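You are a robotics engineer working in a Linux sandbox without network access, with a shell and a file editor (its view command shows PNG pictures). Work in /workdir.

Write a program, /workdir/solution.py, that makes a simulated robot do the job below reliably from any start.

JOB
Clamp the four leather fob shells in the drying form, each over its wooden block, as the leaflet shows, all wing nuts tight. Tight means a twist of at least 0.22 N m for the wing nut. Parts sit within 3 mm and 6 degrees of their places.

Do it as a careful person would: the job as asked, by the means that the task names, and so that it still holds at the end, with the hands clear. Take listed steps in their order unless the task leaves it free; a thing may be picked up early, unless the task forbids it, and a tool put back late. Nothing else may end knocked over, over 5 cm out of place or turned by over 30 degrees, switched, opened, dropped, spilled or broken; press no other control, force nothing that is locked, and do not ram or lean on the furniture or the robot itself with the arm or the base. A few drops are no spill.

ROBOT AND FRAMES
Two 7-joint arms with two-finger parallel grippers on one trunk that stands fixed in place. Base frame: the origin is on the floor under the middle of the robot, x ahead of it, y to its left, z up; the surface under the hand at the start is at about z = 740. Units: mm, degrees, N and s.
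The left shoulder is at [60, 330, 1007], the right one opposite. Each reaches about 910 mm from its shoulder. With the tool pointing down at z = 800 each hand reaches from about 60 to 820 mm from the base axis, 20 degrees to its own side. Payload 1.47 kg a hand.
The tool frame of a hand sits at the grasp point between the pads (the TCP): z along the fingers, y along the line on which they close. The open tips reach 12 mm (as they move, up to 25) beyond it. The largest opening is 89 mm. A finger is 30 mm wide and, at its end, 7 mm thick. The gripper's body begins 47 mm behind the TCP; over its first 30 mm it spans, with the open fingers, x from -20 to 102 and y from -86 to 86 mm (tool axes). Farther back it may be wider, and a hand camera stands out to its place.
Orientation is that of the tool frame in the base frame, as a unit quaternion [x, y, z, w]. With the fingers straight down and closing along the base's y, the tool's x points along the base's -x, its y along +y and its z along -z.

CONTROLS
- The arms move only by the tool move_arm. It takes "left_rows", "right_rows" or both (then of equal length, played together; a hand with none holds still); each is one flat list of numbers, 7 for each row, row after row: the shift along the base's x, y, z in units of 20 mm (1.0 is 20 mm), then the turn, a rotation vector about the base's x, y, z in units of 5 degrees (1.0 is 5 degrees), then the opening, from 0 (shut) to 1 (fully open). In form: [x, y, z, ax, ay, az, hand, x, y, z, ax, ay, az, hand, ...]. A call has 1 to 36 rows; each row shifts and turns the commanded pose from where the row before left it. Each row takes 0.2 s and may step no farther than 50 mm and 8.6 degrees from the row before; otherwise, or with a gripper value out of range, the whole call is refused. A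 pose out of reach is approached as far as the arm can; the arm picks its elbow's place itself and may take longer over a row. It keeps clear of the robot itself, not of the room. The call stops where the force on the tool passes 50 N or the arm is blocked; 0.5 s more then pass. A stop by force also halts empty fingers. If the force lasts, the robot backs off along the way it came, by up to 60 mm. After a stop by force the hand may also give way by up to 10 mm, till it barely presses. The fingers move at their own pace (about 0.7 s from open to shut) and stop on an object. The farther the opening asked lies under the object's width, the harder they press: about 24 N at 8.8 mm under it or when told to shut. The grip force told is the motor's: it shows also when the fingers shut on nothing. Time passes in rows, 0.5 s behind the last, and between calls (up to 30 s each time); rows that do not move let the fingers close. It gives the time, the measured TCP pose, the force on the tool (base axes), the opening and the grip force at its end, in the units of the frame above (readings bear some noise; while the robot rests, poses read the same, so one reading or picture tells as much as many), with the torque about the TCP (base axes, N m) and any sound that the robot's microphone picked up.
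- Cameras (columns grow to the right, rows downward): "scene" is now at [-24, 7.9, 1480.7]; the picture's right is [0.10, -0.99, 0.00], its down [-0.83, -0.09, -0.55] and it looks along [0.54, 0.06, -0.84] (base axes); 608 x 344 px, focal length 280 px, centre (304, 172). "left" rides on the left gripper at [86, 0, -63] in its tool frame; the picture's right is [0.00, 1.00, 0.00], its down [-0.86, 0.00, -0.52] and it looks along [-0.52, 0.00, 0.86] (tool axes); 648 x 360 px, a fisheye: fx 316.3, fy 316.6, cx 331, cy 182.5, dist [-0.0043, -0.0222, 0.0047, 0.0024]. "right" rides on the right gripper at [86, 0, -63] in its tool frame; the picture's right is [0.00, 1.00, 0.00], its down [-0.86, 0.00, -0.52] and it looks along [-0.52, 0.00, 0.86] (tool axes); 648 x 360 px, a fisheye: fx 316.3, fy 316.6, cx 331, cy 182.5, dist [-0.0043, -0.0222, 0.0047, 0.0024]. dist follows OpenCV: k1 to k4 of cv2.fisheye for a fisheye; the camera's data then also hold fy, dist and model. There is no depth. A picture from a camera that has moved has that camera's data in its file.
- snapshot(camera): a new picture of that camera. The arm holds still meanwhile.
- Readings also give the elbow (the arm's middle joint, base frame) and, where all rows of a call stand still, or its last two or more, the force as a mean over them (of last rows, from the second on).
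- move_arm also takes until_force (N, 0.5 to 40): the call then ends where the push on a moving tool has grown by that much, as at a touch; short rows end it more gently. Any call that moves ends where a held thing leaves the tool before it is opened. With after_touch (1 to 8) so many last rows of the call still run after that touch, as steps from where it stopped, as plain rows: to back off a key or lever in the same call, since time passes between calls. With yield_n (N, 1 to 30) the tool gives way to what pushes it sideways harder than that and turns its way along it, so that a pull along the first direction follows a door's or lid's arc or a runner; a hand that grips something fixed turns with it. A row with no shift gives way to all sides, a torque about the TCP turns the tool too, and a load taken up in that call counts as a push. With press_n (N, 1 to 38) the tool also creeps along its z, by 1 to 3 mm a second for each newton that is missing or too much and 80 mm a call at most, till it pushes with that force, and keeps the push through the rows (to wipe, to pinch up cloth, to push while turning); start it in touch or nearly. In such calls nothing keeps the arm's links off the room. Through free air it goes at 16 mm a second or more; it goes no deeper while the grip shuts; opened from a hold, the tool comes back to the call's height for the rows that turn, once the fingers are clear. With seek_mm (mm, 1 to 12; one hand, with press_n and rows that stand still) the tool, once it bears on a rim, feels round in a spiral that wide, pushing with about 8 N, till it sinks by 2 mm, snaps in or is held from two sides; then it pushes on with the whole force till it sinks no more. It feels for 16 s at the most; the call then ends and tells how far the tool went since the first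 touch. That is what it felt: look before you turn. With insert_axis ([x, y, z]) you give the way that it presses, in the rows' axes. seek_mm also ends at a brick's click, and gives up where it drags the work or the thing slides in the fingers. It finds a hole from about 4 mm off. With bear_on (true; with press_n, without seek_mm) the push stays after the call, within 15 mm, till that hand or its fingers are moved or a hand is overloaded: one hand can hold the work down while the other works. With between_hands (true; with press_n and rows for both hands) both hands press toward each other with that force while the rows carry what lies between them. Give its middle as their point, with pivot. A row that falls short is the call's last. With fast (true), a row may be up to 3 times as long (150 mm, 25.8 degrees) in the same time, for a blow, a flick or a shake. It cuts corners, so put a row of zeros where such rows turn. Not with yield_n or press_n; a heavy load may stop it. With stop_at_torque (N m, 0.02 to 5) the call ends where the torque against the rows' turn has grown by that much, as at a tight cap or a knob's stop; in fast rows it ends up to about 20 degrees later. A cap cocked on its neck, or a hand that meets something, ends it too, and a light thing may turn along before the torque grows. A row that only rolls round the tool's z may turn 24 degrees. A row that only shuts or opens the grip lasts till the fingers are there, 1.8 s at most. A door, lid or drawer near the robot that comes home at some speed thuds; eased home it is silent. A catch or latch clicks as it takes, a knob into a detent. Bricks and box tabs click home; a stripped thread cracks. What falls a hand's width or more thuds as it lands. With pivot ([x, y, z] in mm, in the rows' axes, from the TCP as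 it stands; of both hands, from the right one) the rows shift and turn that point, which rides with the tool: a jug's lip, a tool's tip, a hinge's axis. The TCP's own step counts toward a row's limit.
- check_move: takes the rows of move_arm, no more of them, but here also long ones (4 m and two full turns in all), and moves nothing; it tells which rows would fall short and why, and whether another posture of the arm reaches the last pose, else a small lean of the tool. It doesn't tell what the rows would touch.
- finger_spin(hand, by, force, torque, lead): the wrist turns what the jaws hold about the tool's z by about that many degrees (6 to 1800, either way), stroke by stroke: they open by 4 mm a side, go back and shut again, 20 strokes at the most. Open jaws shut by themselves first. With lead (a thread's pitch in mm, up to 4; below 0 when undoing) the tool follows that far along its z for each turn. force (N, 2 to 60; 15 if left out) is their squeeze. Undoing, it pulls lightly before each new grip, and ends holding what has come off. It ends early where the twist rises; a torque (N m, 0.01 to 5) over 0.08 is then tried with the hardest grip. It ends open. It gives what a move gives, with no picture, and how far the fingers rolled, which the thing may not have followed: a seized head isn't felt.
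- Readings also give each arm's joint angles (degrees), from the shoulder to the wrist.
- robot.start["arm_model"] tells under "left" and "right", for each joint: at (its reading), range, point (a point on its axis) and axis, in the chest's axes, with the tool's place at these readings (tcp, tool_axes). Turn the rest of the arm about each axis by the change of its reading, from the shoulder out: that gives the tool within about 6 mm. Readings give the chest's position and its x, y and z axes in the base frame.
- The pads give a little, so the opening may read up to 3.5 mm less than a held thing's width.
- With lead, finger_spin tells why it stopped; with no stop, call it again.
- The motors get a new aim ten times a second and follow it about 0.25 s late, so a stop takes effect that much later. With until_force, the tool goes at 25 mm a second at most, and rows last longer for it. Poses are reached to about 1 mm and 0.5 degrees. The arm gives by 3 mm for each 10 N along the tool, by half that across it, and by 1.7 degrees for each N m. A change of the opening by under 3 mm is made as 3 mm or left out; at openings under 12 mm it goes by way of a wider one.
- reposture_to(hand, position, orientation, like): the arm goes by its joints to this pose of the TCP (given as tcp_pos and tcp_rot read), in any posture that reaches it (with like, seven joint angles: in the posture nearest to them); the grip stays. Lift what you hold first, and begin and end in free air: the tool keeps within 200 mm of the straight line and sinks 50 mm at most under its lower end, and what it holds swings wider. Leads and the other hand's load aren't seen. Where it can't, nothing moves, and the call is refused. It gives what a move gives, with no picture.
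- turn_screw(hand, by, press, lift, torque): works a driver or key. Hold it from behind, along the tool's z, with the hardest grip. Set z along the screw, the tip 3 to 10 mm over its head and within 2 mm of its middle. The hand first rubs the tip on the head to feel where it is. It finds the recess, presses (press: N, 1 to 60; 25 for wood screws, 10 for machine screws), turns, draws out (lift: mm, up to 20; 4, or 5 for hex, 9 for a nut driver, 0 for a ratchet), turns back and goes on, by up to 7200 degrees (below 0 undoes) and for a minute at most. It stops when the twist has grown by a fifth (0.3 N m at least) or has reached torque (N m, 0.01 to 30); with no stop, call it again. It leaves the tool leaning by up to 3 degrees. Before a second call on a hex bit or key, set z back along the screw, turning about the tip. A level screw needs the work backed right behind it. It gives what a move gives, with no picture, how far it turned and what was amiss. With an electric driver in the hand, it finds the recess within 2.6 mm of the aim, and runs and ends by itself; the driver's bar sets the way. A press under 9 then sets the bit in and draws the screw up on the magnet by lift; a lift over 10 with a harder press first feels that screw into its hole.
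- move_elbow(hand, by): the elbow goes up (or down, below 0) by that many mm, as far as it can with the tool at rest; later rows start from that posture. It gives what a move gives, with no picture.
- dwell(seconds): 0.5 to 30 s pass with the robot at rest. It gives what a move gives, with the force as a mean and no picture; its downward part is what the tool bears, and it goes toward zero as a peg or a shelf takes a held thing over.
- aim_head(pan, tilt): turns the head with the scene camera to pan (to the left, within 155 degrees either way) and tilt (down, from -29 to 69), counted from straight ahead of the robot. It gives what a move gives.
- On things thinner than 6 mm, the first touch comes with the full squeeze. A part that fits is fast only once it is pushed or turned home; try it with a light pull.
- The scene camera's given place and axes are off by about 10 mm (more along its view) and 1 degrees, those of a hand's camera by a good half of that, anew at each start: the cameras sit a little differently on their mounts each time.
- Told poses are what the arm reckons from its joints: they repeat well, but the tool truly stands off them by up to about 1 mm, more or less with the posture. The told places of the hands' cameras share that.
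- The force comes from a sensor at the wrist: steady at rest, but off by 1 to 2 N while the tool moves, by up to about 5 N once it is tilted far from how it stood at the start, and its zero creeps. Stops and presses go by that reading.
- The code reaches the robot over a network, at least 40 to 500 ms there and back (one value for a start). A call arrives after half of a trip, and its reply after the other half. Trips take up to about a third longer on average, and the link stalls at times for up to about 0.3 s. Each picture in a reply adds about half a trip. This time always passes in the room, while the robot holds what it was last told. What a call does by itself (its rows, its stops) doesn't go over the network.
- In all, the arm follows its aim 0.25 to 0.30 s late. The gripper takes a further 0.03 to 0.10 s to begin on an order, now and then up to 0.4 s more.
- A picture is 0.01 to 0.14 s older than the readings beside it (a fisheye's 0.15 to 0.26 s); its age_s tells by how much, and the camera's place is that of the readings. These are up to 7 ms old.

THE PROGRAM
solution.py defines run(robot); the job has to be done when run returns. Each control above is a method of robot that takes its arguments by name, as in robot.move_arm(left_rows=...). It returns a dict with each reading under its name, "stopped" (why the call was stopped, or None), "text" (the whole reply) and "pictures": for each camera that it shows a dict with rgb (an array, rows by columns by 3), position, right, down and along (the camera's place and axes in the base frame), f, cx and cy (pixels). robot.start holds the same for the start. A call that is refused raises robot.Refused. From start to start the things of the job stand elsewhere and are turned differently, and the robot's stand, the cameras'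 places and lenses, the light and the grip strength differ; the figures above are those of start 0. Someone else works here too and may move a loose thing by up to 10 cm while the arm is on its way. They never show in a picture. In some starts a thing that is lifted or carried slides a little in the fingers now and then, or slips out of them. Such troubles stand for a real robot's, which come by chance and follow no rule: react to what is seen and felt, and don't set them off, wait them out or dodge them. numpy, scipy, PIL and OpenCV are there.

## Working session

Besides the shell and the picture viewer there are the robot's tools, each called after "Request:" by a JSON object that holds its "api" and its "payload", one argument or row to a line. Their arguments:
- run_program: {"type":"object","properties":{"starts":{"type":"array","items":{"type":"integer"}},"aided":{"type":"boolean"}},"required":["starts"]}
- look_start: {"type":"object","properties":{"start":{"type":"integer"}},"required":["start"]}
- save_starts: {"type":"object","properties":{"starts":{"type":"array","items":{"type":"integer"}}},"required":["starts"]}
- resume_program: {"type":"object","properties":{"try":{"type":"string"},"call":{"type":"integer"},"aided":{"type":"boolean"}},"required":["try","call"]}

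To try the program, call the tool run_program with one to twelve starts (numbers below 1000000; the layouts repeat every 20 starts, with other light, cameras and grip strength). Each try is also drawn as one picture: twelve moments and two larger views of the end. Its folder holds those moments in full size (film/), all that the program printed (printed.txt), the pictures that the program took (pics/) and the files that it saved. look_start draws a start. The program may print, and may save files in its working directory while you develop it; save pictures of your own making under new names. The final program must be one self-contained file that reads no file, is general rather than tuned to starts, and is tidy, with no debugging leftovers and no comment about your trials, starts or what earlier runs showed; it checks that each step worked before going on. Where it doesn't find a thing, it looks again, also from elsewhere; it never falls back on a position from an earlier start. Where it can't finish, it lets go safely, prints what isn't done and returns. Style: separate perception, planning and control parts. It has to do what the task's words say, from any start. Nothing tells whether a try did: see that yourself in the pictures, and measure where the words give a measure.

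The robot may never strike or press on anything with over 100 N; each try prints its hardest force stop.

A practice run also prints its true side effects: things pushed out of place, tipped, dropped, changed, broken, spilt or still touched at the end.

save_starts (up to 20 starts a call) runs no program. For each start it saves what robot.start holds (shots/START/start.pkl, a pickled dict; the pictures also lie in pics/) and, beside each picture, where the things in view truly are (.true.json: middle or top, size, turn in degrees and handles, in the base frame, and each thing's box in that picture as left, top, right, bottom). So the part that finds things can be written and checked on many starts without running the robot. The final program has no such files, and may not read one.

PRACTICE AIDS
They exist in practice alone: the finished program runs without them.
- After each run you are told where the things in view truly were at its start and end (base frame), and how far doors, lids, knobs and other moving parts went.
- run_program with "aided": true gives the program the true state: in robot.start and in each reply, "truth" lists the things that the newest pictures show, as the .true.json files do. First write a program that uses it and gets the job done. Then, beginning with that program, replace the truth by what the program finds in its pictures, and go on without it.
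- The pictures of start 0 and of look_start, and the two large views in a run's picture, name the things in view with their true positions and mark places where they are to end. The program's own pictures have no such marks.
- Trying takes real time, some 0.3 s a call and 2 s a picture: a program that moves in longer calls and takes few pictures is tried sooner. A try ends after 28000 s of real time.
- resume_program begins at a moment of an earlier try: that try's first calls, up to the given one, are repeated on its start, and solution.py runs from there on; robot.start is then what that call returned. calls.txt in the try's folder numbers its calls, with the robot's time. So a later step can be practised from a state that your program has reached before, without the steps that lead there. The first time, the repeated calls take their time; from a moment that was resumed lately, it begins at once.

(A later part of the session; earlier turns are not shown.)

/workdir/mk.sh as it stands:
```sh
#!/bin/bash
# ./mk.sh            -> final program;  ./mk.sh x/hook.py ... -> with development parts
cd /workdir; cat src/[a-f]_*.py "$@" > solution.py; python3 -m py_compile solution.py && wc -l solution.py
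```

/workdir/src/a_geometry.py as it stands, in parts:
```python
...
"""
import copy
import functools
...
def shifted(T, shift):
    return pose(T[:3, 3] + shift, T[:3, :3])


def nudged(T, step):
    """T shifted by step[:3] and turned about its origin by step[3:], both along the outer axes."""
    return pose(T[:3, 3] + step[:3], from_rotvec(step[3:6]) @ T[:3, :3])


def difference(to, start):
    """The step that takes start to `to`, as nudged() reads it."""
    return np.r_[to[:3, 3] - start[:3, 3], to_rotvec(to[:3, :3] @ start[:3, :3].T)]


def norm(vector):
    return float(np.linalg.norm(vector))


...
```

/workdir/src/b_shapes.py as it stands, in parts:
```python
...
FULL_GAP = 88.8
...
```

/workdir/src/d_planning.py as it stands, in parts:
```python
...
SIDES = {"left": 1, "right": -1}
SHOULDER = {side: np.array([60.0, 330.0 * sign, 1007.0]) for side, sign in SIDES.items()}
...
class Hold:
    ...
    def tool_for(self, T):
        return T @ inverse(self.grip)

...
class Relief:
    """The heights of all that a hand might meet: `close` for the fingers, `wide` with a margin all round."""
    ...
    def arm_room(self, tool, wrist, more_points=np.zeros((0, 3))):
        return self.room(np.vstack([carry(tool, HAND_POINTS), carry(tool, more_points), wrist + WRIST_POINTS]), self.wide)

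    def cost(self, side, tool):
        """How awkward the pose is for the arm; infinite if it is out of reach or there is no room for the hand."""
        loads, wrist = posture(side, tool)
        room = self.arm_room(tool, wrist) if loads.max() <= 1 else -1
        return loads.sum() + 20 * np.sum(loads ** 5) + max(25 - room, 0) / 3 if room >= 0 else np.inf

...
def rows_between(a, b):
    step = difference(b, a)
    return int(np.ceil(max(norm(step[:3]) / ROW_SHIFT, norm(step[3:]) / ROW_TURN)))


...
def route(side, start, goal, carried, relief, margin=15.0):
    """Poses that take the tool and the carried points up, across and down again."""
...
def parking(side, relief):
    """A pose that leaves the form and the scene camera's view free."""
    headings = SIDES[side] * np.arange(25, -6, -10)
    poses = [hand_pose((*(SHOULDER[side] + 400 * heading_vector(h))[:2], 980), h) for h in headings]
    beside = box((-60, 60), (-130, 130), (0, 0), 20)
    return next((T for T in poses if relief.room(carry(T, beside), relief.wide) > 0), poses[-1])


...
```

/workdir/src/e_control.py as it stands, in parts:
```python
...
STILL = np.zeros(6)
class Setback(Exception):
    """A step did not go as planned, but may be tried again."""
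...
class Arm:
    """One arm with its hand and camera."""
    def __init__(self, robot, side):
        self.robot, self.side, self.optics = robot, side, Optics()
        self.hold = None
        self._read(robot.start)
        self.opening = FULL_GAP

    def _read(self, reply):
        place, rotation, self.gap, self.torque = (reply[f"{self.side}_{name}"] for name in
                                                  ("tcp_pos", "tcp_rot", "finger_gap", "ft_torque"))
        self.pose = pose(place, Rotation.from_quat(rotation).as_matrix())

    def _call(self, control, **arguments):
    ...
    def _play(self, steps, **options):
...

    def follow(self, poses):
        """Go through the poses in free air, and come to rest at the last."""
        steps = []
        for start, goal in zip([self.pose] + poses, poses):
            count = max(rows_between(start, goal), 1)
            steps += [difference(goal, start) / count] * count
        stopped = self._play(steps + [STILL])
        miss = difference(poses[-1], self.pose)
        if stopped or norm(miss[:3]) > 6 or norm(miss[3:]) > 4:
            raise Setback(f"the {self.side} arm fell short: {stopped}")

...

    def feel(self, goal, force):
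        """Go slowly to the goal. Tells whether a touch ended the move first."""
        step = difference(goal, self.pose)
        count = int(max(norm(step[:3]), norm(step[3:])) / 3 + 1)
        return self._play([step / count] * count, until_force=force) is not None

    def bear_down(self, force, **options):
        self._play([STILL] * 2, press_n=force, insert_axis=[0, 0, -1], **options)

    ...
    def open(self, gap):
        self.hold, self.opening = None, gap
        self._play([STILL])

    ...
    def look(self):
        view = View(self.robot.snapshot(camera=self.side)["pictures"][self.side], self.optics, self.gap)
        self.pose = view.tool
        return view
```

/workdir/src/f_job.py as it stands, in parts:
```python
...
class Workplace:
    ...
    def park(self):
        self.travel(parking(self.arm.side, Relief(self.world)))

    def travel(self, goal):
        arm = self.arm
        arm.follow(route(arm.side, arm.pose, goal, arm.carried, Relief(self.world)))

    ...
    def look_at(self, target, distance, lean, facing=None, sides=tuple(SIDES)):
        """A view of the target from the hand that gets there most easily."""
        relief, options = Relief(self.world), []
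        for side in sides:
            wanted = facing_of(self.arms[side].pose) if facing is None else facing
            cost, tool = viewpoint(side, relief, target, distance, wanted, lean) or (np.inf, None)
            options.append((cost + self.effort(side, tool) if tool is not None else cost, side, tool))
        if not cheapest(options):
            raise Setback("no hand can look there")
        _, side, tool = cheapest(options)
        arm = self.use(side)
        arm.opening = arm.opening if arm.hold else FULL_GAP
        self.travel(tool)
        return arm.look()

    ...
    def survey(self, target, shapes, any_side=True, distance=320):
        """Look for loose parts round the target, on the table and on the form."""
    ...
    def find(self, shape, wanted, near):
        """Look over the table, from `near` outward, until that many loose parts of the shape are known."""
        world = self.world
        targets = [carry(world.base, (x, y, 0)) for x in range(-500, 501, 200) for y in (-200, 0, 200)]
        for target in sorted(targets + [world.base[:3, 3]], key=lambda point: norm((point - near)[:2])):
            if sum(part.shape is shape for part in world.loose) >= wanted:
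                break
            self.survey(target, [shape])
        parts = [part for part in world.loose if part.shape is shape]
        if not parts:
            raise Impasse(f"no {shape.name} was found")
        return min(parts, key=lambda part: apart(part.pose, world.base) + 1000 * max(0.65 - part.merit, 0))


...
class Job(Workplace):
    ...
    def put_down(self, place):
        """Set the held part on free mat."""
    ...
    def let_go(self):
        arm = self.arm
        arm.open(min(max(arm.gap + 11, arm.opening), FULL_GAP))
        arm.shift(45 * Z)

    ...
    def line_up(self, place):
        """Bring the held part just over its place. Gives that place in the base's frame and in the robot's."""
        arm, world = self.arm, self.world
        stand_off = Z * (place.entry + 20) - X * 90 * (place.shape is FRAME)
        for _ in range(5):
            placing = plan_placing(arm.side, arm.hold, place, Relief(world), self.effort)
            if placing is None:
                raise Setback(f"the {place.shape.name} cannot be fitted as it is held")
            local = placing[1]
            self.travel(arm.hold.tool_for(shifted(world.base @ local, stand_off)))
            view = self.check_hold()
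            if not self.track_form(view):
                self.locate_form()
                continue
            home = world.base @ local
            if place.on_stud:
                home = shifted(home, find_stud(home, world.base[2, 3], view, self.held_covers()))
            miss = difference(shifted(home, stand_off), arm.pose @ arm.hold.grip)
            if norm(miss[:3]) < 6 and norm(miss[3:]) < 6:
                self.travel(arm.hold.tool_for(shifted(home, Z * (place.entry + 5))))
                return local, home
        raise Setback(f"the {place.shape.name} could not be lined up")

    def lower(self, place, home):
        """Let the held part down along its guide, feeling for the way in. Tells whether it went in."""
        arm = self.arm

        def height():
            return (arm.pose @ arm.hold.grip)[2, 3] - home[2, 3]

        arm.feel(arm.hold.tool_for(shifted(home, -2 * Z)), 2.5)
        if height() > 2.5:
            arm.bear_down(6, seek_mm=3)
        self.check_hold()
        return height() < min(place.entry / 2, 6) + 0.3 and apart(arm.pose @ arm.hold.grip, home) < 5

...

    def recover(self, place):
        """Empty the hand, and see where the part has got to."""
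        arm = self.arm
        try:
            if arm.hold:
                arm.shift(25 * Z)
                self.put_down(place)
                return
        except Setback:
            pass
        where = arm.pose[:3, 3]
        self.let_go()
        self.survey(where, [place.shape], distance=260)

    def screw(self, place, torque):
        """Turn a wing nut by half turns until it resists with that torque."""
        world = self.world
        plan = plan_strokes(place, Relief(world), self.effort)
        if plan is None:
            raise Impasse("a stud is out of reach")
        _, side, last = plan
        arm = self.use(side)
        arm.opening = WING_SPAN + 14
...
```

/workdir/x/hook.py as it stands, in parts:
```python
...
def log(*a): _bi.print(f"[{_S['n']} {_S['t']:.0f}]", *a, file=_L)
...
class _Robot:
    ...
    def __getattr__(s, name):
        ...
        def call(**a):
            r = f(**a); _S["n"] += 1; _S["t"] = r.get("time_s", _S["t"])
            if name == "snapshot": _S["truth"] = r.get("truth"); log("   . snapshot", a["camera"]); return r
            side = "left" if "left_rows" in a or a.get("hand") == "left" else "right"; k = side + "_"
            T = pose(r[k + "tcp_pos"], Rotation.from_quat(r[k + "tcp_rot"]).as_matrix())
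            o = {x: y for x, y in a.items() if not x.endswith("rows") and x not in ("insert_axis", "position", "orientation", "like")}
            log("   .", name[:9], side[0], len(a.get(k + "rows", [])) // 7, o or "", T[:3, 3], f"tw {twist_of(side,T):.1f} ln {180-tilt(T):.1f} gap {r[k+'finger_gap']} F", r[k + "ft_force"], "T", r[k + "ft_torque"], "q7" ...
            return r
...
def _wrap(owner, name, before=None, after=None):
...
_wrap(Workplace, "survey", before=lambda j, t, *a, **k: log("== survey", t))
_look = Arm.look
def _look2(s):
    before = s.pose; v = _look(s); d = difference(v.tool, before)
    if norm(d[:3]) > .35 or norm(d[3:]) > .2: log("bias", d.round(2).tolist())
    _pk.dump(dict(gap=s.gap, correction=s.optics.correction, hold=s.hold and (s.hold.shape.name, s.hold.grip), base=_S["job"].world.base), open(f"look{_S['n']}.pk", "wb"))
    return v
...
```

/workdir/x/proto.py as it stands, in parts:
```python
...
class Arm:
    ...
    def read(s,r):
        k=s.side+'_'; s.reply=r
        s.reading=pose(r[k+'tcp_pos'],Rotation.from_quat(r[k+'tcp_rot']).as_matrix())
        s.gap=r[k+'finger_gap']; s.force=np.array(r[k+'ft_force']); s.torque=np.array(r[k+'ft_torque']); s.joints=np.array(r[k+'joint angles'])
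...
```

```bash
cd /workdir; sed -n '/^\[9[0-9] /,$p' runs/011_start22/log.txt | cut -c1-250 | head -70; echo; grep -B14 -A12 "SETBACK" runs/011_start25/log.txt | cut -c1-230
```

```text
[90 214]    . move_arm l 6 {'until_force': 5} [398.6 285.8 774.7] tw -73.3 ln 0.7 gap 50.9 F [-0.4, 0.2, -0.2] T [-0.04, -0.07, -0.01] q7 -73.1 
[91 215]    . move_arm l 1  [398.9 285.5 774.9] tw -73.3 ln 0.9 gap 33.4 F [-0.3, 0.1, -0.1] T [-0.05, -0.05, 0.0] q7 -73.0 
[92 216]    . move_arm l 2  [397.8 285.2 800.2] tw -73.2 ln 0.9 gap 33.4 F [-0.4, 0.2, -0.5] T [-0.03, -0.06, -0.01] q7 -59.0 
[92 216] == insert oval block [-44.  34.] real 281
[93 219]    . move_arm l 11  [506.3  71.4 812.1] tw -54.1 ln 0.0 gap 33.4 F [0.0, 0.3, -0.5] T [-0.06, 0.0, 0.0] q7 -75.2 
[94 219]    . snapshot left
[94 219] bias [-0.45, -0.5, 0.11, -0.05, -0.08, -0.01]
[94 219] held [-1.6 -0.1  1.7  0.1 -1.1  0.9] q0.98 d0.98 v0.74 [504.9  81.7 789.7]  TRUE oval form block [505.0, 81.0, 790.0] yaw 95.0 tilt 1
[94 219] form True [-0.  -0.3 -0.   0.1] [475.4  31.5 754.9] yaw -84.1 tilt 0.0 q0.85 v0.41
[95 222]    . move_arm l 6  [505.7  70.1 799. ] tw -52.9 ln 1.0 gap 33.4 F [-0.1, 0.0, 0.0] T [-0.01, -0.02, 0.0] q7 -76.2 
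[96 224]    . move_arm l 6 {'until_force': 2.5} [506.   69.6 784.9] tw -52.9 ln 1.5 gap 33.4 F [0.2, 0.7, 0.3] T [-0.05, 0.01, -0.01] q7 -77.8 stopped in row 6 (left hand): the force on the tool changed by as much as was asked; the commanded pose now
[97 224]    . snapshot left
[97 224] held [ 0.   0.  -0.2 -0.1 -0.6  0.1] q0.92 d0.99 v0.74 [504.9  79.6 762.6]  TRUE oval form block [505.0, 79.0, 763.0] yaw 96.0 tilt 0
[97 224] lower True [ 0.4 -0.2  0.7  0.2 -0.3 -0.2]
[98 226]    . move_arm l 1  [506.   69.6 784.9] tw -52.9 ln 1.5 gap 44.5 F [-0.2, 0.4, -0.1] T [-0.06, -0.03, 0.0] q7 -77.8 
[99 227]    . move_arm l 2  [506.1  69.5 829.6] tw -52.9 ln 1.4 gap 44.5 F [-0.3, 0.2, -0.5] T [-0.03, -0.05, -0.01] q7 -74.4 
[100 227]    . snapshot left
[100 227] bias [-0.49, -0.0, 0.33, -0.06, -0.07, 0.02]
[100 227] form True [-0.1  0.2 -0.1  0. ] [475.3  31.7 754.8] yaw -84.1 tilt 0.0 q0.91 v0.36
[100 227] home True oval block [ 0.7  0.3  0.6  0.3 -0.1 -0.1] m0.95  TRUE oval form block [505.0, 79.0, 763.0] yaw 96.0 tilt 0
[100 227] == install square block [-45. -34.] real 295
[100 227] == examine square block [-45. -34.] real 295
[100 227] grasp right [232.2 319.5 771.4] tw -109 ln 1 w 52.0/68 cost 8.0 det 0
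[101 232]    . move_arm l 22  [422.8 498.8 980.8] tw 0.2 ln 0.0 gap 44.5 F [-0.2, 0.2, -0.2] T [-0.04, -0.04, -0.01] q7 -15.6 
[102 238]    . move_arm r 18  [201.6 218.3 837.2] tw -105.5 ln 0.2 gap 88.9 F [-0.1, -0.2, -0.4] T [0.01, 0.0, 0.0] q7 115.3 
[102 238] SETBACK in examine the right arm fell short: None
[102 238] PRINT Trying again, as the right arm fell short: None.
[102 238] == recover square block [-45. -34.] real 303
[103 239]    . move_arm r 1  [202.4 218.9 837.3] tw -105.6 ln 0.0 gap 88.9 F [0.0, 0.0, -0.4] T [0.0, 0.0, 0.01] q7 115.3 
[104 240]    . move_arm r 2  [202.3 218.4 882.1] tw -105.6 ln 0.1 gap 88.9 F [0.3, 0.0, -0.3] T [-0.01, 0.05, 0.0] q7 113.8 
[104 240] == survey [201.6 218.3 837.2]
[105 243]    . move_arm r 23  [202.7 217.5 889. ] tw -72.2 ln 0.2 gap 88.9 F [0.1, -0.1, -0.4] T [0.02, 0.03, 0.0] q7 82.1 
[105 243] == examine square block [-45. -34.] real 306
[105 243] grasp right [232.2 319.5 771.4] tw -109 ln 1 w 52.0/68 cost 4.4 det 0
[106 244]    . move_arm r 6  [202.3 217.4 887.7] tw -72.8 ln 0.2 gap 88.9 F [-0.1, -0.2, -0.4] T [0.03, -0.01, 0.0] q7 82.7 
[106 244] SETBACK in examine the right arm fell short: None
[106 244] PRINT Trying again, as the right arm fell short: None.
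[106 244] == recover square block [-45. -34.] real 307
[107 245]    . move_arm r 1  [202.4 217.5 887.9] tw -72.8 ln 0.2 gap 88.9 F [-0.1, -0.2, -0.4] T [0.03, -0.01, 0.0] q7 82.7 
[108 246]    . move_arm r 2  [202.6 217.9 910.9] tw -72.8 ln 0.1 gap 88.9 F [-0.1, 0.1, -0.2] T [-0.01, -0.02, 0.01] q7 82.0 
[108 246] SETBACK in recover the right arm fell short: None
[108 246] PRINT Stopping, as the right arm fell short: None.
[108 246] == withdraw real 308
[109 250]    . move_arm r 17  [ 445.3 -434.4  979.2] tw 0.5 ln 0.3 gap 88.9 F [-0.2, 0.2, -0.6] T [-0.02, -0.03, 0.01] q7 3.5 
[109 250] PRINT Not done: 1 of 4 blocks not fitted.
[109 250] PRINT Not done: 4 of 4 shells not fitted.
[109 250] PRINT Not done: 1 of 1 frame not fitted.
[109 250] PRINT Not done: 4 of 4 washers not fitted.
[109 250] PRINT Not done: 4 of 4 wing nuts not fitted.
[109 250] PRINT Not done: 4 of 4 wing nuts not tightened.
[109 250] END real 311.0358793735504

[115 260]    . move_arm l 13  [623.3  30.1 814.3] tw -68.8 ln 0.4 gap 32.4 F [0.7, -0.5, 0.4] T [0.07, 0.1, 0.0] q7 -63.6 
[116 260]    . snapshot left
[116 260] bias [-0.71, 0.16, 0.84, 0.01, -0.15, -0.02]
[116 260] held [-0.9  0.1  0.4  0.3  0.6  0.1] q0.96 d0.94 v0.68 [622.4  30.2 793.2]  TRUE square form block [622.0, 30.0, 792.0] yaw 83.0 tilt 1
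[116 260] form True [ 0.3  1.3  0.4 -0.1] [650.6 -18.3 755.8] yaw -97.2 tilt 0.0 q0.94 v0.25
[117 262]    . move_arm l 4  [623.   29.7 798.7] tw -69.2 ln 0.7 gap 32.4 F [1.1, -0.4, 0.5] T [0.05, 0.16, 0.0] q7 -63.3 
[118 263]    . move_arm l 6 {'until_force': 2.5} [622.8  30.1 788.7] tw -69.2 ln 0.7 gap 32.4 F [1.3, -1.2, 0.0] T [0.04, 0.08, 0.01] q7 -63.2 stopped in row 5 (left hand): the force on the tool changed by as much as was asked; th
[119 281]    . move_arm l 2 {'press_n': 6, 'seek_mm': 3} [622.2  30.  784.7] tw -68.6 ln 0.8 gap 32.4 F [-2.5, -2.9, 8.2] T [0.16, 0.17, -0.03] q7 -62.4  the left tool went since the first touch=[-1.2, 0.2, -0.2]
[120 281]    . snapshot left
[120 281] bias [-0.38, 0.5, 0.67, 0.03, 0.03, 0.08]
[120 281] held [ 0.8  0.1 -0.8  0.2 -0.1  0.2] q0.97 d0.98 v0.68 [621.3  30.1 764.1]  TRUE square form block [621.0, 30.0, 763.0] yaw 83.0 tilt 0
[120 281] lower True [-1.2 -0.6  1.4  0.1  0.1  0.3]
[121 283]    . move_arm l 1  [622.1  30.1 784.7] tw -68.4 ln 1.0 gap 43.6 F [1.0, -0.4, 0.5] T [0.06, 0.16, 0.0] q7 -62.2 
[122 284]    . move_arm l 2  [622.7  33.1 824.1] tw -68.7 ln 0.9 gap 43.6 F [0.8, -0.3, 0.1] T [0.03, 0.13, 0.0] q7 -62.9 
[122 284] SETBACK in insert the left arm fell short: None
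[122 284] PRINT Trying again, as the left arm fell short: None.
[122 284] == recover square block [-45. -34.] real 378
[123 285]    . move_arm l 1  [622.7  33.2 823.9] tw -68.7 ln 1.0 gap 54.4 F [0.9, -0.5, 0.3] T [0.06, 0.14, 0.0] q7 -62.9 
[124 287]    . move_arm l 2  [623.2  33.3 869.4] tw -68.7 ln 0.9 gap 54.4 F [1.0, -0.5, 0.3] T [0.07, 0.15, -0.01] q7 -63.4 
[124 287] == survey [622.7  33.1 824.1]
[125 292]    . move_arm l 21  [620.5  29.2 907.1] tw 88.3 ln 18.0 gap 88.4 F [0.7, -0.5, 0.3] T [0.04, 0.11, 0.04] q7 94.7 
[126 292]    . snapshot left
[126 292] bias [-0.15, 0.59, 0.45, 0.12, -0.07, 0.04]
[126 292] spot square block [690. 163. 761.] t88 m0.54
[126 292] spot square block [622.  30. 763.] t1 m0.91; square block [694.  24. 771.] t93 m0.52
[126 292] == examine square block [-45. -34.] real 386
[126 292] grasp left [621.6  29.9 783.7] tw 111 ln 1 w 33.0/49 cost 0.6 det 0
```

```bash
cd /workdir && grep -v "   \. " runs/011_start0/log.txt | cut -c1-220 | head -75; grep "until_force\|press" runs/011_start0/log.txt | cut -c1-200 | head -8; grep -c bias runs/011_start0/log.txt; tail -1 runs/011_start0/log.txt
```

```text
[6 16] bias [-0.89, 0.51, -0.21, 0.04, 0.01, 0.03]
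[8 21] bias [-0.89, 0.79, -0.11, -0.01, -0.04, -0.03]
[10 27] bias [-0.76, 0.65, -0.06, 0.01, 0.1, -0.12]
[12 33] bias [-1.03, 0.33, -0.39, 0.09, 0.05, -0.09]
[12 33] calibrate frame c[328.5 -25.1 758. ] yaw 82.9 tilt 0.0 q0.97 d1.00 v1.00 [3.45, 0.55, 0.59, 0.02, -0.03, -0.22]  TRUE clamp frame [330.0, -26.0, 759.0] yaw -97.0 tilt 0
[16 42] touch 749.8000000000001
[16 42] calibrate frame c[328.6 -25.1 758.8] yaw 82.8 tilt 0.0 q0.96 d1.00 v1.00 [3.49, 0.95, -0.15, 0.04, -0.05, -0.15]  TRUE clamp frame [330.0, -26.0, 759.0] yaw -97.0 tilt 0
[18 45] bias [-1.2, 1.12, -0.65, -0.06, -0.03, 0.01]
[18 45] form True [  5.9 -10.1   0.5   0.4] [542.6 -42.4 754.3] yaw -94.4 tilt 0.0 q0.93 v0.98
[18 45] == survey [ 471.2 -187.3  754.3]
[20 57] bias [-0.55, 0.56, -0.44, 0.03, 0.06, 0.05]
[20 57] spot washer [ 526. -289.  753.] t4 m0.92; washer [ 461. -290.  751.] t4 m0.91; washer [ 396. -290.  750.] t5 m0.90; washer [ 330. -290.  748.] t7 m0.88; wing nut [ 462. -361.  752.] t8 m0.79; wing nut [ 397. -362
[20 57] == survey [ 459.6 -336.9  754.3]
[22 63] bias [-0.4, 0.84, -0.33, -0.02, 0.12, 0.05]
[22 63] spot wing nut [ 462. -358.  752.] t7 m0.94; washer [ 526. -287.  751.] t6 m0.93; washer [ 461. -287.  750.] t4 m0.92; wing nut [ 396. -358.  751.] t10 m0.88; wing nut [ 415. -461.  749.] t97 m0.84; washer [ 328. 
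[22 63] == survey [ 448.  -486.4  754.3]
[24 68] bias [-0.71, 0.7, -0.39, 0.02, 0.1, 0.07]
[24 68] spot wing nut [ 461. -357.  754.] t4 m0.90; washer [ 461. -282.  748.] t5 m0.90; washer [ 526. -283.  749.] t7 m0.90; wing nut [ 396. -356.  753.] t3 m0.88; wing nut [ 414. -461.  748.] t90 m0.80; wing nut [ 324.
[27 81] bias [-0.1, 0.58, 0.58, -0.04, 0.01, 0.05]
[29 86] bias [-0.19, 0.28, 0.27, -0.03, -0.05, -0.03]
[31 93] bias [-0.03, 0.38, 0.49, -0.06, -0.04, -0.13]
[33 98] bias [-0.22, 0.29, 0.83, 0.07, 0.0, -0.06]
[33 98] calibrate frame c[329.5 -24.3 760.2] yaw 82.7 tilt 0.0 q0.97 d1.00 v1.00 [-0.98, 3.38, 0.07, -0.38, 0.04, 0.14]  TRUE clamp frame [330.0, -25.0, 759.0] yaw -97.0 tilt 0
[37 108] touch 749.9
[37 108] calibrate frame c[329.6 -24.2 758.9] yaw 82.9 tilt 0.0 q0.95 d1.00 v1.00 [-1.04, 3.02, 1.27, -0.35, 0.08, -0.06]  TRUE clamp frame [330.0, -25.0, 759.0] yaw -97.0 tilt 0
[39 110] bias [-0.23, 0.24, 1.0, -0.07, 0.01, -0.03]
[39 110] form True [ 0.8 -0.2  1.2  0.2] [543.5 -42.6 755.5] yaw -94.2 tilt 0.0 q0.94 v1.00
[39 110] == survey [494.7 111.5 755.5]
[41 114] bias [-0.38, 0.29, 0.63, -0.02, 0.04, -0.12]
[41 114] spot oval block [399. 147. 750.] t13 m0.95; oval block [530. 178. 755.] t0 m0.92; square block [272. 201. 750.] t10 m0.89; square shell [721. 249. 749.] t1 m0.88; square block [463. 212. 744.] t10 m0.83; wing nu
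[41 114] == survey [505.8 261.  755.5]
[43 119] bias [-0.01, 0.53, 0.37, -0.05, 0.02, -0.07]
[43 119] spot oval block [399. 146. 748.] t11 m0.97; oval block [531. 178. 752.] t1 m0.97; square shell [722. 250. 748.] t1 m0.81; square shell [392. 326. 753.] t1 m0.79; oval shell [324. 430. 750.] t2 m0.77; square bloc
[43 119] == survey [517.  410.6 755.5]
[45 125] bias [-0.05, 0.47, 0.86, 0.03, -0.02, -0.1]
[45 125] spot square shell [392. 324. 751.] t1 m0.93; oval shell [324. 429. 749.] t2 m0.80; square block [466. 207. 749.] t4 m0.69; oval shell [466. 323. 751.] t2 m0.66; oval block [532. 175. 751.] t1 m0.61
[45 125] == draw_base_near real 169
[45 125] pull 0
[45 125] == install oval block [ 44. -34.] real 169
[45 125] == examine oval block [ 44. -34.] real 169
[45 125] grasp left [523.3 183.2 773.3] tw -17 ln 1 w 34.8/51 cost 1.9 det 0
[47 132] bias [0.08, 0.67, 0.48, -0.06, 0.07, 0.04]
[49 134] bias [0.02, -0.02, 1.09, -0.03, -0.04, -0.0]
[49 134] identify oval block c[531.  177.8 752.4] yaw -34.9 tilt 0.7 q0.98 d0.97 v1.00 -> oval block c[530.2 177.7 753.5] yaw -35.4 tilt 0.1 q0.89 d0.97 v1.00  TRUE oval form block [531.0, 177.0, 753.0] yaw -36.0 tilt 0
[49 134] grasp left [522.8 183.  774.4] tw -18 ln 0 w 34.8/51 cost 0.6 det 0
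[49 134] == take real 179
[53 141] == insert oval block [ 44. -34.] real 187
[55 145] bias [-0.47, 0.52, 0.15, 0.04, 0.1, 0.07]
[55 145] held [ 0.4  0.4  1.6  0.2 -0.3  0.8] q0.94 d0.96 v0.78 [506.1 -85.1 791.3]  TRUE oval form block [507.0, -86.0, 791.0] yaw -95.0 tilt 0
[55 145] form True [-0.4  1.  -0.1 -0. ] [543.1 -41.6 755.4] yaw -94.3 tilt 0.0 q0.85 v0.52
[58 149] bias [-0.17, 0.52, 0.54, -0.08, -0.06, -0.04]
[58 149] held [ 0.4 -0.1 -0.4  0.5 -0.  -0.2] q0.89 d0.95 v0.78 [505.4 -84.6 763.6]  TRUE oval form block [506.0, -85.0, 763.0] yaw -95.0 tilt 0
[58 149] lower True [-0.3 -0.6  1.2 -0.2 -0.3  0.1]
[61 152] bias [-0.64, 0.78, 0.27, 0.05, 0.12, 0.05]
[61 152] form True [ 0.1  0.2  0.  -0. ] [543.1 -41.3 755.4] yaw -94.3 tilt 0.0 q0.87 v0.57
[61 152] home True oval block [ 0.7 -0.2  0.8  1.1  0.1 -0. ] m0.96  TRUE oval form block [506.0, -85.0, 763.0] yaw -95.0 tilt 0
[61 152] == install square block [45. 34.] real 203
[61 152] == examine square block [45. 34.] real 203
[61 152] grasp left [466.  209.8 765.1] tw -71 ln 10 w 33.0/49 cost 29.4 det 0
[63 155] bias [0.2, 0.11, 0.71, 0.1, 0.08, -0.1]
[65 157] bias [-0.34, 0.22, 0.3, -0.01, 0.03, -0.02]
[65 157] identify square block c[463.3 212.5 744.3] yaw 91.7 tilt 10.4 q0.85 d0.94 v1.00 -> square block c[465.9 210.5 753.5] yaw 92.1 tilt 1.1 q0.75 d0.91 v1.00  TRUE square form block [466.0, 210.0, 753.0] yaw -88.0 ti
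[65 157] grasp left [466.  210.9 774.6] tw -72 ln 1 w 33.0/49 cost 2.4 det 0
[65 157] == take real 211
[69 166] == insert square block [45. 34.] real 220
[71 169] bias [0.08, 0.21, 0.68, -0.03, 0.04, -0.02]
[71 169] held [-0.2  0.2  1.   0.4 -1.3 -0.4] q0.97 d0.98 v0.67 [574.3 -88.5 791.6]  TRUE square form block [575.0, -89.0, 791.0] yaw -94.0 tilt 1
[71 169] form True [-0.1 -0.8 -0.  -0. ] [543.  -42.1 755.4] yaw -94.3 tilt 0.0 q0.84 v0.38
[74 174] bias [-0.06, 0.84, 0.42, -0.02, 0.05, -0.01]
[74 174] held [ 0.7 -0.  -0.6  0.1  0.4  0.1] q0.95 d0.98 v0.68 [573.4 -89.7 763.7]  TRUE square form block [574.0, -90.0, 763.0] yaw -95.0 tilt 0
[74 174] lower True [-0.1 -0.2  1.3 -0.4 -0.1 -0.1]
[77 176] bias [-0.3, 0.12, 0.41, 0.04, -0.01, -0.01]
[77 176] form True [-0.1 -0.1 -0.1 -0.1] [542.9 -42.3 755.3] yaw -94.4 tilt 0.0 q0.89 v0.44
[77 176] home True square block [ 0.4  0.2  1.1  0.1 -0.2  0. ] m0.96  TRUE square form block [574.0, -90.0, 763.0] yaw -95.0 tilt 0
[77 176] == install oval block [-44.  34.] real 238
[14 40]    . move_arm r 8 {'until_force': 4} [341.4  75.1 774.3] tw 60.1 ln 0.2 gap 0.0 F [-0.3, -0.6, 0.9] T [0.04, -0.05, 0.01] q7 -20.1 stopped in row 8 (right hand): the force on the tool changed 
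[15 41]    . move_arm r 2 {'press_n': 4} [341.6  75.5 774.2] tw 60.2 ln 0.3 gap 0.0 F [-1.1, -0.8, 4.9] T [0.06, -0.01, 0.01] q7 -20.1 
[35 105]    . move_arm l 8 {'until_force': 4} [343.5  75.3 774.5] tw 59.8 ln 0.3 gap 0.0 F [0.3, 0.0, 0.1] T [-0.01, 0.03, 0.01] q7 61.3 stopped in row 8 (left hand): the force on the tool changed by 
[36 106]    . move_arm l 2 {'press_n': 4} [343.6  75.  774.3] tw 59.9 ln 0.2 gap 0.0 F [-0.5, 1.9, 6.7] T [0.04, -0.02, 0.01] q7 61.6 
[51 139]    . move_arm l 6 {'until_force': 5} [523.  183.2 774.1] tw -17.8 ln 0.0 gap 50.4 F [0.2, 0.1, 0.0] T [-0.03, 0.02, 0.0] q7 -22.9 
[57 149]    . move_arm l 6 {'until_force': 2.5} [506.8 -75.1 784.9] tw -51.4 ln 0.7 gap 33.5 F [-0.2, 0.4, 0.5] T [-0.05, -0.05, 0.0] q7 -50.3 stopped in row 6 (left hand): the force on the tool chang
[67 163]    . move_arm l 6 {'until_force': 5} [465.6 211.3 775.2] tw -71.6 ln 1.3 gap 48.9 F [-0.1, 0.2, 0.0] T [-0.04, -0.03, 0.0] q7 -75.1 
[73 174]    . move_arm l 6 {'until_force': 2.5} [574.  -89.1 785.3] tw -55.6 ln 1.3 gap 32.5 F [0.2, -0.2, 0.5] T [0.0, 0.0, 0.0] q7 -55.4 stopped in row 6 (left hand): the force on the tool changed b
64
[202 423] END real 604.6572360992432
```

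```bash
cd /workdir && python3 - <<'E'
s=open('src/e_control.py').read()
s=s.replace('''        self.hold = None
        self._read(robot.start)
        self.opening = FULL_GAP
''','''        self.hold, self.opening = None, FULL_GAP
        self.offset = STILL  # From the told pose to the one that the camera's data give.
        self._read(robot.start)
''')
s=s.replace('''        self.pose = pose(place, Rotation.from_quat(rotation).as_matrix())
''','''        self.told = pose(place, Rotation.from_quat(rotation).as_matrix())

    @property
    def pose(self):
        return nudged(self.told, self.offset)
''')
s=s.replace("        self.pose = view.tool\n","        self.offset = difference(view.tool, self.told)\n")
old=s[s.index("    def follow("):s.index("    def feel(")]
new='''    def follow(self, poses, within=3.0):
        """Go through the poses in free air, and come to rest within so many mm and degrees of the last."""
        for _ in range(3):
            steps = []
            for start, goal in zip([self.pose] + poses, poses):
                count = max(rows_between(start, goal), 1)
                steps += [difference(goal, start) / count] * count
            stopped, poses = self._play(steps + [STILL]), poses[-1:]
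            miss = np.linalg.norm(difference(poses[0], self.pose).reshape(2, 3), axis=1).max()
            if stopped or miss < within or miss > 25:
                break
        if stopped or miss > within + 2:
            raise Setback(f"the {self.side} arm fell short ({stopped or 'out of reach'})")

    def rise(self, height):
        start = self.pose
        self.follow([shifted(start, Z * up) for up in np.linspace(0, height, int(height / 15) + 2)[1:]], within=10)

'''
s=s.replace(old,new)
open('src/e_control.py','w').write(s)

s=open('src/f_job.py').read()
import re
s=re.sub(r"arm\.shift\((\d+) \* Z\)",r"arm.rise(\1)",s)
s=re.sub(r"arm\.shift\(Z \* \((.*)\)\)",r"arm.rise(\1)",s)
s=s.replace('''    def travel(self, goal):
        arm = self.arm
        arm.follow(route(arm.side, arm.pose, goal, arm.carried, Relief(self.world)))''','''    def travel(self, goal, within=3.0):
        arm = self.arm
        arm.follow(route(arm.side, arm.pose, goal, arm.carried, Relief(self.world)), within)''')
s=s.replace("self.travel(arm.hold.tool_for(shifted(home, Z * (place.entry + 5))))","self.travel(arm.hold.tool_for(shifted(home, Z * (place.entry + 5))), within=0.7)")
s=s.replace("self.travel(parking(self.arm.side, Relief(self.world)))","self.travel(parking(self.arm.side, Relief(self.world)), within=15)")
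s=s.replace("        self.travel(tool)\n        return arm.look()","        self.travel(tool, within=15)\n        return arm.look()")
s=s.replace("            self.travel(tool)\n            views.append","            self.travel(tool, within=15)\n            views.append")
s=s.replace('''        if height() > 2.5:
            arm.bear_down(6, seek_mm=3)
''','''        if height() > place.entry - 2:
            arm.bear_down(6, seek_mm=3)
        elif height() > 1.5:
            arm.bear_down(6)
''')
s=s.replace("if sum(part.shape is shape for part in world.loose) >= wanted:","if sum(part.shape is shape and part.merit > 0.57 for part in world.loose) >= wanted:")
old=s[s.index("    def recover("):s.index("    def screw(")]
new='''    def recover(self, place):
        """Empty the hand, and see where the part has got to."""
        arm = self.arm
        with contextlib.suppress(Setback):
            if arm.hold:
                arm.rise(25)
                self.put_down(place)
                return
        where = arm.pose[:3, 3]
        with contextlib.suppress(Setback):
            self.let_go()
        self.survey(where, [place.shape], distance=260)

'''
s=s.replace(old,new)
open('src/f_job.py','w').write(s)
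s=open('src/d_planning.py').read()
s=s.replace('''        room = self.arm_room(tool, wrist) if loads.max() <= 1 else -1
''','''        other_shoulder = SHOULDER[side] * (1, -1, 1)
        crowded = SIDES[side] * tool[1, 3] < -230 or norm((tool[:3, 3] - other_shoulder)[:2]) < 280
        room = self.arm_room(tool, wrist) if loads.max() <= 1 and not crowded else -1
''')
open('src/d_planning.py','w').write(s)
s=open('x/hook.py').read()
s=s.replace("if norm(d[:3]) > .35 or","if norm(d[:3]) > .9 or")
s=s.replace("_look = Arm.look","_wrap(Arm, 'follow', after=lambda r, a, poses, within=3: (lambda d: (norm(d[:3]) > 1 or norm(d[3:]) > .7) and log('miss', d))(difference(poses[-1], a.pose)))\n_look = Arm.look")
s=s.replace('''"T", r[k + "ft_torque"]''','''"T", r[k + "ft_torque"]''')
open('x/hook.py','w').write(s)
E
sed -i 's/^import copy/import contextlib\nimport copy/' src/a_geometry.py; grep -n "arm.shift" src/*.py; ./mk.sh x/hook.py; grep -h "lower\|home" runs/011_start{0,25}/log.txt | grep -i "frame\|shell" | cut -c1-170 | head -20
```

```text
1924 solution.py
[132 302] home True oval shell [ 0.1 -0.7  0.1  0.2 -0.1  1.2] m0.79  TRUE oval form block [506.0, -85.0, 763.0] yaw -94.0 tilt 0
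[148 330] home True square shell [-0.1 -0.2 -0.1 -0.1  0.5 -0.4] m0.70  TRUE square form block [573.0, -90.0, 763.0] yaw -95.0 tilt 0
[165 363] home True oval shell [-0.6  0.8  0.4  0.2 -0.3 -0.3] m0.77  TRUE oval form block [581.0, 0.0, 763.0] yaw 86.0 tilt 0
[181 390] home True square shell [ 0.  -0.1  0.1  0.1 -0.3 -0.7] m0.81  TRUE square form block [513.0, 5.0, 763.0] yaw 86.0 tilt 0
[183 392] home True oval shell [-0.  -0.5  0.1 -0.4  0.1  1. ] m0.78  TRUE oval form block [506.0, -85.0, 763.0] yaw -94.0 tilt 0
[183 392] home True square shell [-0.1 -0.3 -0.4 -0.1 -0.3 -0.7] m0.76  TRUE square form block [573.0, -90.0, 763.0] yaw -95.0 tilt 0
[183 392] home True oval shell [-0.8  0.7  0.2  0.  -0.4 -0.4] m0.81  TRUE oval form block [581.0, 0.0, 763.0] yaw 86.0 tilt 0
[183 392] home True square shell [-0.4 -0.1 -0.5  0.3 -0.3 -0.8] m0.82  TRUE square form block [513.0, 5.0, 763.0] yaw 86.0 tilt 0
[199 415] home True frame [ 0.   0.  -0.  -0.  -0.1 -0. ] m0.89  TRUE clamp frame [543.0, -43.0, 778.0] yaw -94.0 tilt 0
[201 417] home True frame [-0.  -0.  -0.   0.  -0.1 -0. ] m0.83  TRUE clamp frame [543.0, -43.0, 778.0] yaw -94.0 tilt 0
[148 329] home True oval shell [-0.2 -0.3  0.2  0.2 -0.1  1.4] m0.81  TRUE oval leather shell [610.0, -59.0, 765.0] yaw -95.0 tilt 0
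[164 354] home True square shell [-0.1  1.1  0.4 -0.1  0.2 -0.2] m0.88  TRUE square leather shell [679.0, -67.0, 765.0] yaw -97.0 tilt 0
[182 386] home True oval shell [-0.6  0.1  0.6  0.1  0.3  0.4] m0.77  TRUE oval leather shell [688.0, 22.0, 765.0] yaw 84.0 tilt 0
[198 411] home True square shell [0.1 0.6 0.2 0.2 0.5 0.1] m0.76  TRUE square leather shell [622.0, 29.0, 765.0] yaw -97.0 tilt 0
[200 414] home True oval shell [-0.7 -0.3  0.1  0.3 -0.1  1.5] m0.78  TRUE oval form block [610.0, -59.0, 763.0] yaw -96.0 tilt 0
[200 414] home True square shell [-0.5  1.   0.1  0.  -0.1 -0.1] m0.80  TRUE square leather shell [679.0, -67.0, 765.0] yaw -97.0 tilt 0
[200 414] home True oval shell [-0.5  0.2  0.2 -0.2  0.1  0.5] m0.80  TRUE oval form block [688.0, 22.0, 763.0] yaw 83.0 tilt 0
[200 414] home True square shell [ 0.1  0.7 -0.1  0.8  0.1  0. ] m0.80  TRUE square form block [621.0, 30.0, 763.0] yaw 83.0 tilt 0
[216 439] home True frame [-0.   0.   0.  -0.1  0.1  0. ] m0.83  TRUE clamp frame [650.0, -18.0, 778.0] yaw -97.0 tilt 0
[218 441] home True frame [ 0.  -0.  -0.  -0.3  0.1  0. ] m0.84  TRUE clamp frame [650.0, -18.0, 778.0] yaw -97.0 tilt 0
```

Request:
{"api": "run_program", "payload": {
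  "starts": [0,25,22,27],
  "aided": true
}}

```text
start 0: the program ran to its end; ended at 932 s after 479 calls; force stops 0; side effects: none; picture: runs/012_start0/film.png
truly, at the start (base frame, mm): drying form base middle [544.0, -43.0, 762.0], turned -95.0 degrees; oval form block middle [400.0, 147.0, 751.0], turned 6.0 degrees; square form block middle [275.0, 201.0, 752.0], turned 122.0 degrees; square form block middle [466.0, 210.0, 753.0], turned -88.0 degrees; oval form block middle [531.0, 177.0, 753.0], turned -36.0 degrees; oval leather shell middle [466.0, 325.0, 755.0], turned 90.0 degrees; square leather shell middle [722.0, 248.0, 749.0], turned 117.0 degrees; square leather shell middle [393.0, 325.0, 755.0], turned -90.0 degrees; oval leather shell middle [325.0, 430.0, 749.0], turned -92.0 degrees; clamp frame middle [330.0, -26.0, 759.0], turned -97.0 degrees; brass washer middle [334.0, -290.0, 756.0], turned 90.0 degrees; brass washer middle [398.0, -290.0, 756.0], turned 90.0 degrees; brass washer middle [462.0, -290.0, 756.0], turned 90.0 degrees; brass washer middle [526.0, -290.0, 756.0], turned 90.0 degrees; wing nut middle [415.0, -462.0, 748.0], turned 164.0 degrees; wing nut middle [398.0, -360.0, 757.0], turned 82.0 degrees
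truly, at the end (base frame, mm): drying form base middle [540.0, -45.0, 762.0], turned -96.0 degrees; oval leather shell middle [502.0, -86.0, 765.0], turned -96.0 degrees; square leather shell middle [570.0, -93.0, 765.0], turned 84.0 degrees; square leather shell middle [511.0, 3.0, 765.0], turned -96.0 degrees; oval leather shell middle [579.0, -3.0, 765.0], turned 84.0 degrees; clamp frame middle [540.0, -45.0, 783.0], turned -96.0 degrees; brass washer middle [596.0, 58.0, 782.0], turned 118.0 degrees; brass washer middle [485.0, -148.0, 769.0], turned 109.0 degrees; brass washer middle [506.0, 66.0, 782.0], turned 141.0 degrees; brass washer middle [575.0, -157.0, 769.0], turned 91.0 degrees; wing nut middle [415.0, -462.0, 748.0], turned 164.0 degrees; wing nut middle [398.0, -360.0, 757.0], turned 82.0 degrees; wing nut middle [462.0, -360.0, 757.0], turned 94.0 degrees; wing nut middle [574.0, -157.0, 782.0], turned -150.0 degrees; fob shell board middle [430.0, 270.0, 743.0], turned -90.0 degrees; wing nut board middle [430.0, -330.0, 748.0], turned -90.0 degrees
[478] Stopping, as a wing nut could not be fitted.
[479] Not done: 3 of 4 wing nuts not fitted.
[479] Not done: 4 of 4 wing nuts not tightened.

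start 25: the program ran to its end; ended at 647 s after 363 calls; force stops 0; side effects: none; picture: runs/012_start25/film.png
truly, at the start (base frame, mm): drying form base middle [679.0, -20.0, 762.0], turned -97.0 degrees; oval form block middle [551.0, 196.0, 753.0], turned 34.0 degrees; square form block middle [452.0, 142.0, 751.0], turned 143.0 degrees; square form block middle [634.0, 181.0, 753.0], turned -149.0 degrees; oval form block middle [721.0, 226.0, 753.0], turned 34.0 degrees; oval leather shell middle [616.0, 325.0, 755.0], turned 90.0 degrees; square leather shell middle [728.0, 322.0, 755.0], turned -75.0 degrees; square leather shell middle [543.0, 325.0, 755.0], turned -90.0 degrees; oval leather shell middle [428.0, 339.0, 754.0], turned 35.0 degrees; clamp frame middle [488.0, -33.0, 759.0], turned -94.0 degrees; brass washer middle [484.0, -290.0, 756.0], turned 90.0 degrees; brass washer middle [548.0, -290.0, 756.0], turned 90.0 degrees; brass washer middle [612.0, -290.0, 756.0], turned 90.0 degrees; brass washer middle [676.0, -290.0, 756.0], turned 90.0 degrees; wing nut middle [438.0, -370.0, 747.0], turned -55.0 degrees; wing nut middle [548.0, -360.0, 757.0], turned 82.0 degrees
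truly, at the end (base frame, mm): drying form base middle [651.0, -17.0, 762.0], turned -97.0 degrees; oval leather shell middle [612.0, -58.0, 765.0], turned -97.0 degrees; square leather shell middle [680.0, -66.0, 765.0], turned -97.0 degrees; square leather shell middle [623.0, 31.0, 765.0], turned -97.0 degrees; oval leather shell middle [691.0, 24.0, 765.0], turned 83.0 degrees; clamp frame middle [651.0, -17.0, 778.0], turned -97.0 degrees; brass washer middle [709.0, 84.0, 771.0], turned -10.0 degrees; brass washer middle [594.0, -118.0, 771.0], turned 112.0 degrees; brass washer middle [683.0, -129.0, 771.0], turned 108.0 degrees; brass washer middle [619.0, 95.0, 771.0], turned 136.0 degrees; wing nut middle [438.0, -370.0, 747.0], turned -55.0 degrees; wing nut middle [548.0, -360.0, 757.0], turned 82.0 degrees; wing nut middle [612.0, -360.0, 757.0], turned 94.0 degrees; wing nut middle [669.0, -210.0, 748.0], turned 42.0 degrees; fob shell board middle [580.0, 270.0, 743.0], turned -90.0 degrees; wing nut board middle [580.0, -330.0, 748.0], turned -90.0 degrees
[362] Stopping, as a wing nut could not be fitted.
[363] Not done: 4 of 4 wing nuts not fitted.
[363] Not done: 4 of 4 wing nuts not tightened.

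start 22: the program ran to its end; ended at 652 s after 344 calls; force stops 0; side effects: none; picture: runs/012_start22/film.png
truly, at the start (base frame, mm): drying form base middle [476.0, 31.0, 762.0], turned -84.0 degrees; oval form block middle [398.0, 295.0, 753.0], turned 99.0 degrees; square form block middle [233.0, 320.0, 753.0], turned -124.0 degrees; square form block middle [332.0, 242.0, 751.0], turned 169.0 degrees; oval form block middle [488.0, 246.0, 752.0], turned 114.0 degrees; oval leather shell middle [416.0, 425.0, 755.0], turned 90.0 degrees; square leather shell middle [514.0, 446.0, 755.0], turned 95.0 degrees; square leather shell middle [343.0, 425.0, 755.0], turned -90.0 degrees; oval leather shell middle [270.0, 425.0, 755.0], turned -90.0 degrees; clamp frame middle [288.0, 44.0, 759.0], turned -83.0 degrees; brass washer middle [284.0, -190.0, 756.0], turned 90.0 degrees; brass washer middle [348.0, -190.0, 756.0], turned 90.0 degrees; brass washer middle [412.0, -190.0, 756.0], turned 90.0 degrees; brass washer middle [476.0, -190.0, 756.0], turned 90.0 degrees; wing nut middle [488.0, -271.0, 754.0], turned 75.0 degrees; wing nut middle [348.0, -260.0, 757.0], turned 82.0 degrees
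truly, at the end (base frame, mm): drying form base middle [476.0, 31.0, 762.0], turned -84.0 degrees; oval leather shell middle [446.0, -17.0, 765.0], turned -84.0 degrees; square leather shell middle [438.0, 72.0, 765.0], turned 95.0 degrees; square leather shell middle [515.0, -11.0, 765.0], turned -84.0 degrees; oval leather shell middle [505.0, 80.0, 765.0], turned 97.0 degrees; clamp frame middle [476.0, 30.0, 778.0], turned -84.0 degrees; brass washer middle [511.0, 143.0, 771.0], turned 110.0 degrees; brass washer middle [442.0, -80.0, 771.0], turned 106.0 degrees; brass washer middle [421.0, 134.0, 771.0], turned 121.0 degrees; brass washer middle [532.0, -72.0, 771.0], turned 111.0 degrees; wing nut middle [489.0, -268.0, 754.0], turned 75.0 degrees; wing nut middle [348.0, -260.0, 757.0], turned 82.0 degrees; wing nut middle [412.0, -260.0, 757.0], turned 94.0 degrees; wing nut middle [390.0, -345.0, 748.0], turned -120.0 degrees; fob shell board middle [380.0, 370.0, 743.0], turned -90.0 degrees; yellow duster middle [591.0, 584.0, 750.0], its own corners [[732.0, 507.0, 741.0], [666.0, 692.0, 741.0], [487.0, 686.0, 743.0], [481.0, 510.0, 741.0]], 58% lying open
[343] Stopping, as a wing nut could not be fitted.
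[344] Not done: 4 of 4 wing nuts not fitted.
[344] Not done: 4 of 4 wing nuts not tightened.

start 27: the program ran to its end; ended at 783 s after 433 calls; force stops 0; side effects: none; picture: runs/012_start27/film.png
truly, at the start (base frame, mm): drying form base middle [591.0, 46.0, 762.0], turned -95.0 degrees; oval form block middle [446.0, 270.0, 753.0], turned -113.0 degrees; square form block middle [332.0, 222.0, 747.0], turned 166.0 degrees; square form block middle [503.0, 260.0, 753.0], turned 92.0 degrees; oval form block middle [762.0, 386.0, 747.0], turned -58.0 degrees; oval leather shell middle [517.0, 425.0, 755.0], turned 90.0 degrees; square leather shell middle [635.0, 299.0, 754.0], turned 110.0 degrees; square leather shell middle [444.0, 425.0, 755.0], turned -90.0 degrees; oval leather shell middle [324.0, 423.0, 754.0], turned 46.0 degrees; clamp frame middle [399.0, 54.0, 759.0], turned -87.0 degrees; brass washer middle [384.0, -190.0, 756.0], turned 90.0 degrees; brass washer middle [448.0, -190.0, 756.0], turned 90.0 degrees; brass washer middle [512.0, -190.0, 756.0], turned 90.0 degrees; brass washer middle [576.0, -190.0, 756.0], turned 90.0 degrees; wing nut middle [330.0, -160.0, 748.0], turned 8.0 degrees; wing nut middle [448.0, -260.0, 757.0], turned 82.0 degrees
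truly, at the end (base frame, mm): drying form base middle [588.0, 46.0, 762.0], turned -95.0 degrees; oval leather shell middle [551.0, 4.0, 765.0], turned -94.0 degrees; square leather shell middle [619.0, -2.0, 765.0], turned 85.0 degrees; square leather shell middle [558.0, 93.0, 765.0], turned -96.0 degrees; oval leather shell middle [626.0, 88.0, 765.0], turned 85.0 degrees; clamp frame middle [588.0, 46.0, 778.0], turned -95.0 degrees; brass washer middle [643.0, 150.0, 771.0], turned 123.0 degrees; brass washer middle [535.0, -58.0, 771.0], turned 91.0 degrees; brass washer middle [553.0, 158.0, 771.0], turned 69.0 degrees; brass washer middle [624.0, -65.0, 771.0], turned 132.0 degrees; wing nut middle [330.0, -160.0, 748.0], turned 8.0 degrees; wing nut middle [448.0, -260.0, 757.0], turned 82.0 degrees; wing nut middle [512.0, -260.0, 757.0], turned 94.0 degrees; wing nut middle [672.0, -351.0, 748.0], turned -78.0 degrees; fob shell board middle [480.0, 370.0, 743.0], turned -90.0 degrees; wing nut board middle [480.0, -230.0, 748.0], turned -90.0 degrees
[259] Trying again, as the washer does not go into its place.
[309] Trying again, as the washer cannot be fitted as it is held.
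[432] Stopping, as a wing nut could not be fitted.
[433] Not done: 4 of 4 wing nuts not fitted.
[433] Not done: 4 of 4 wing nuts not tightened.
```

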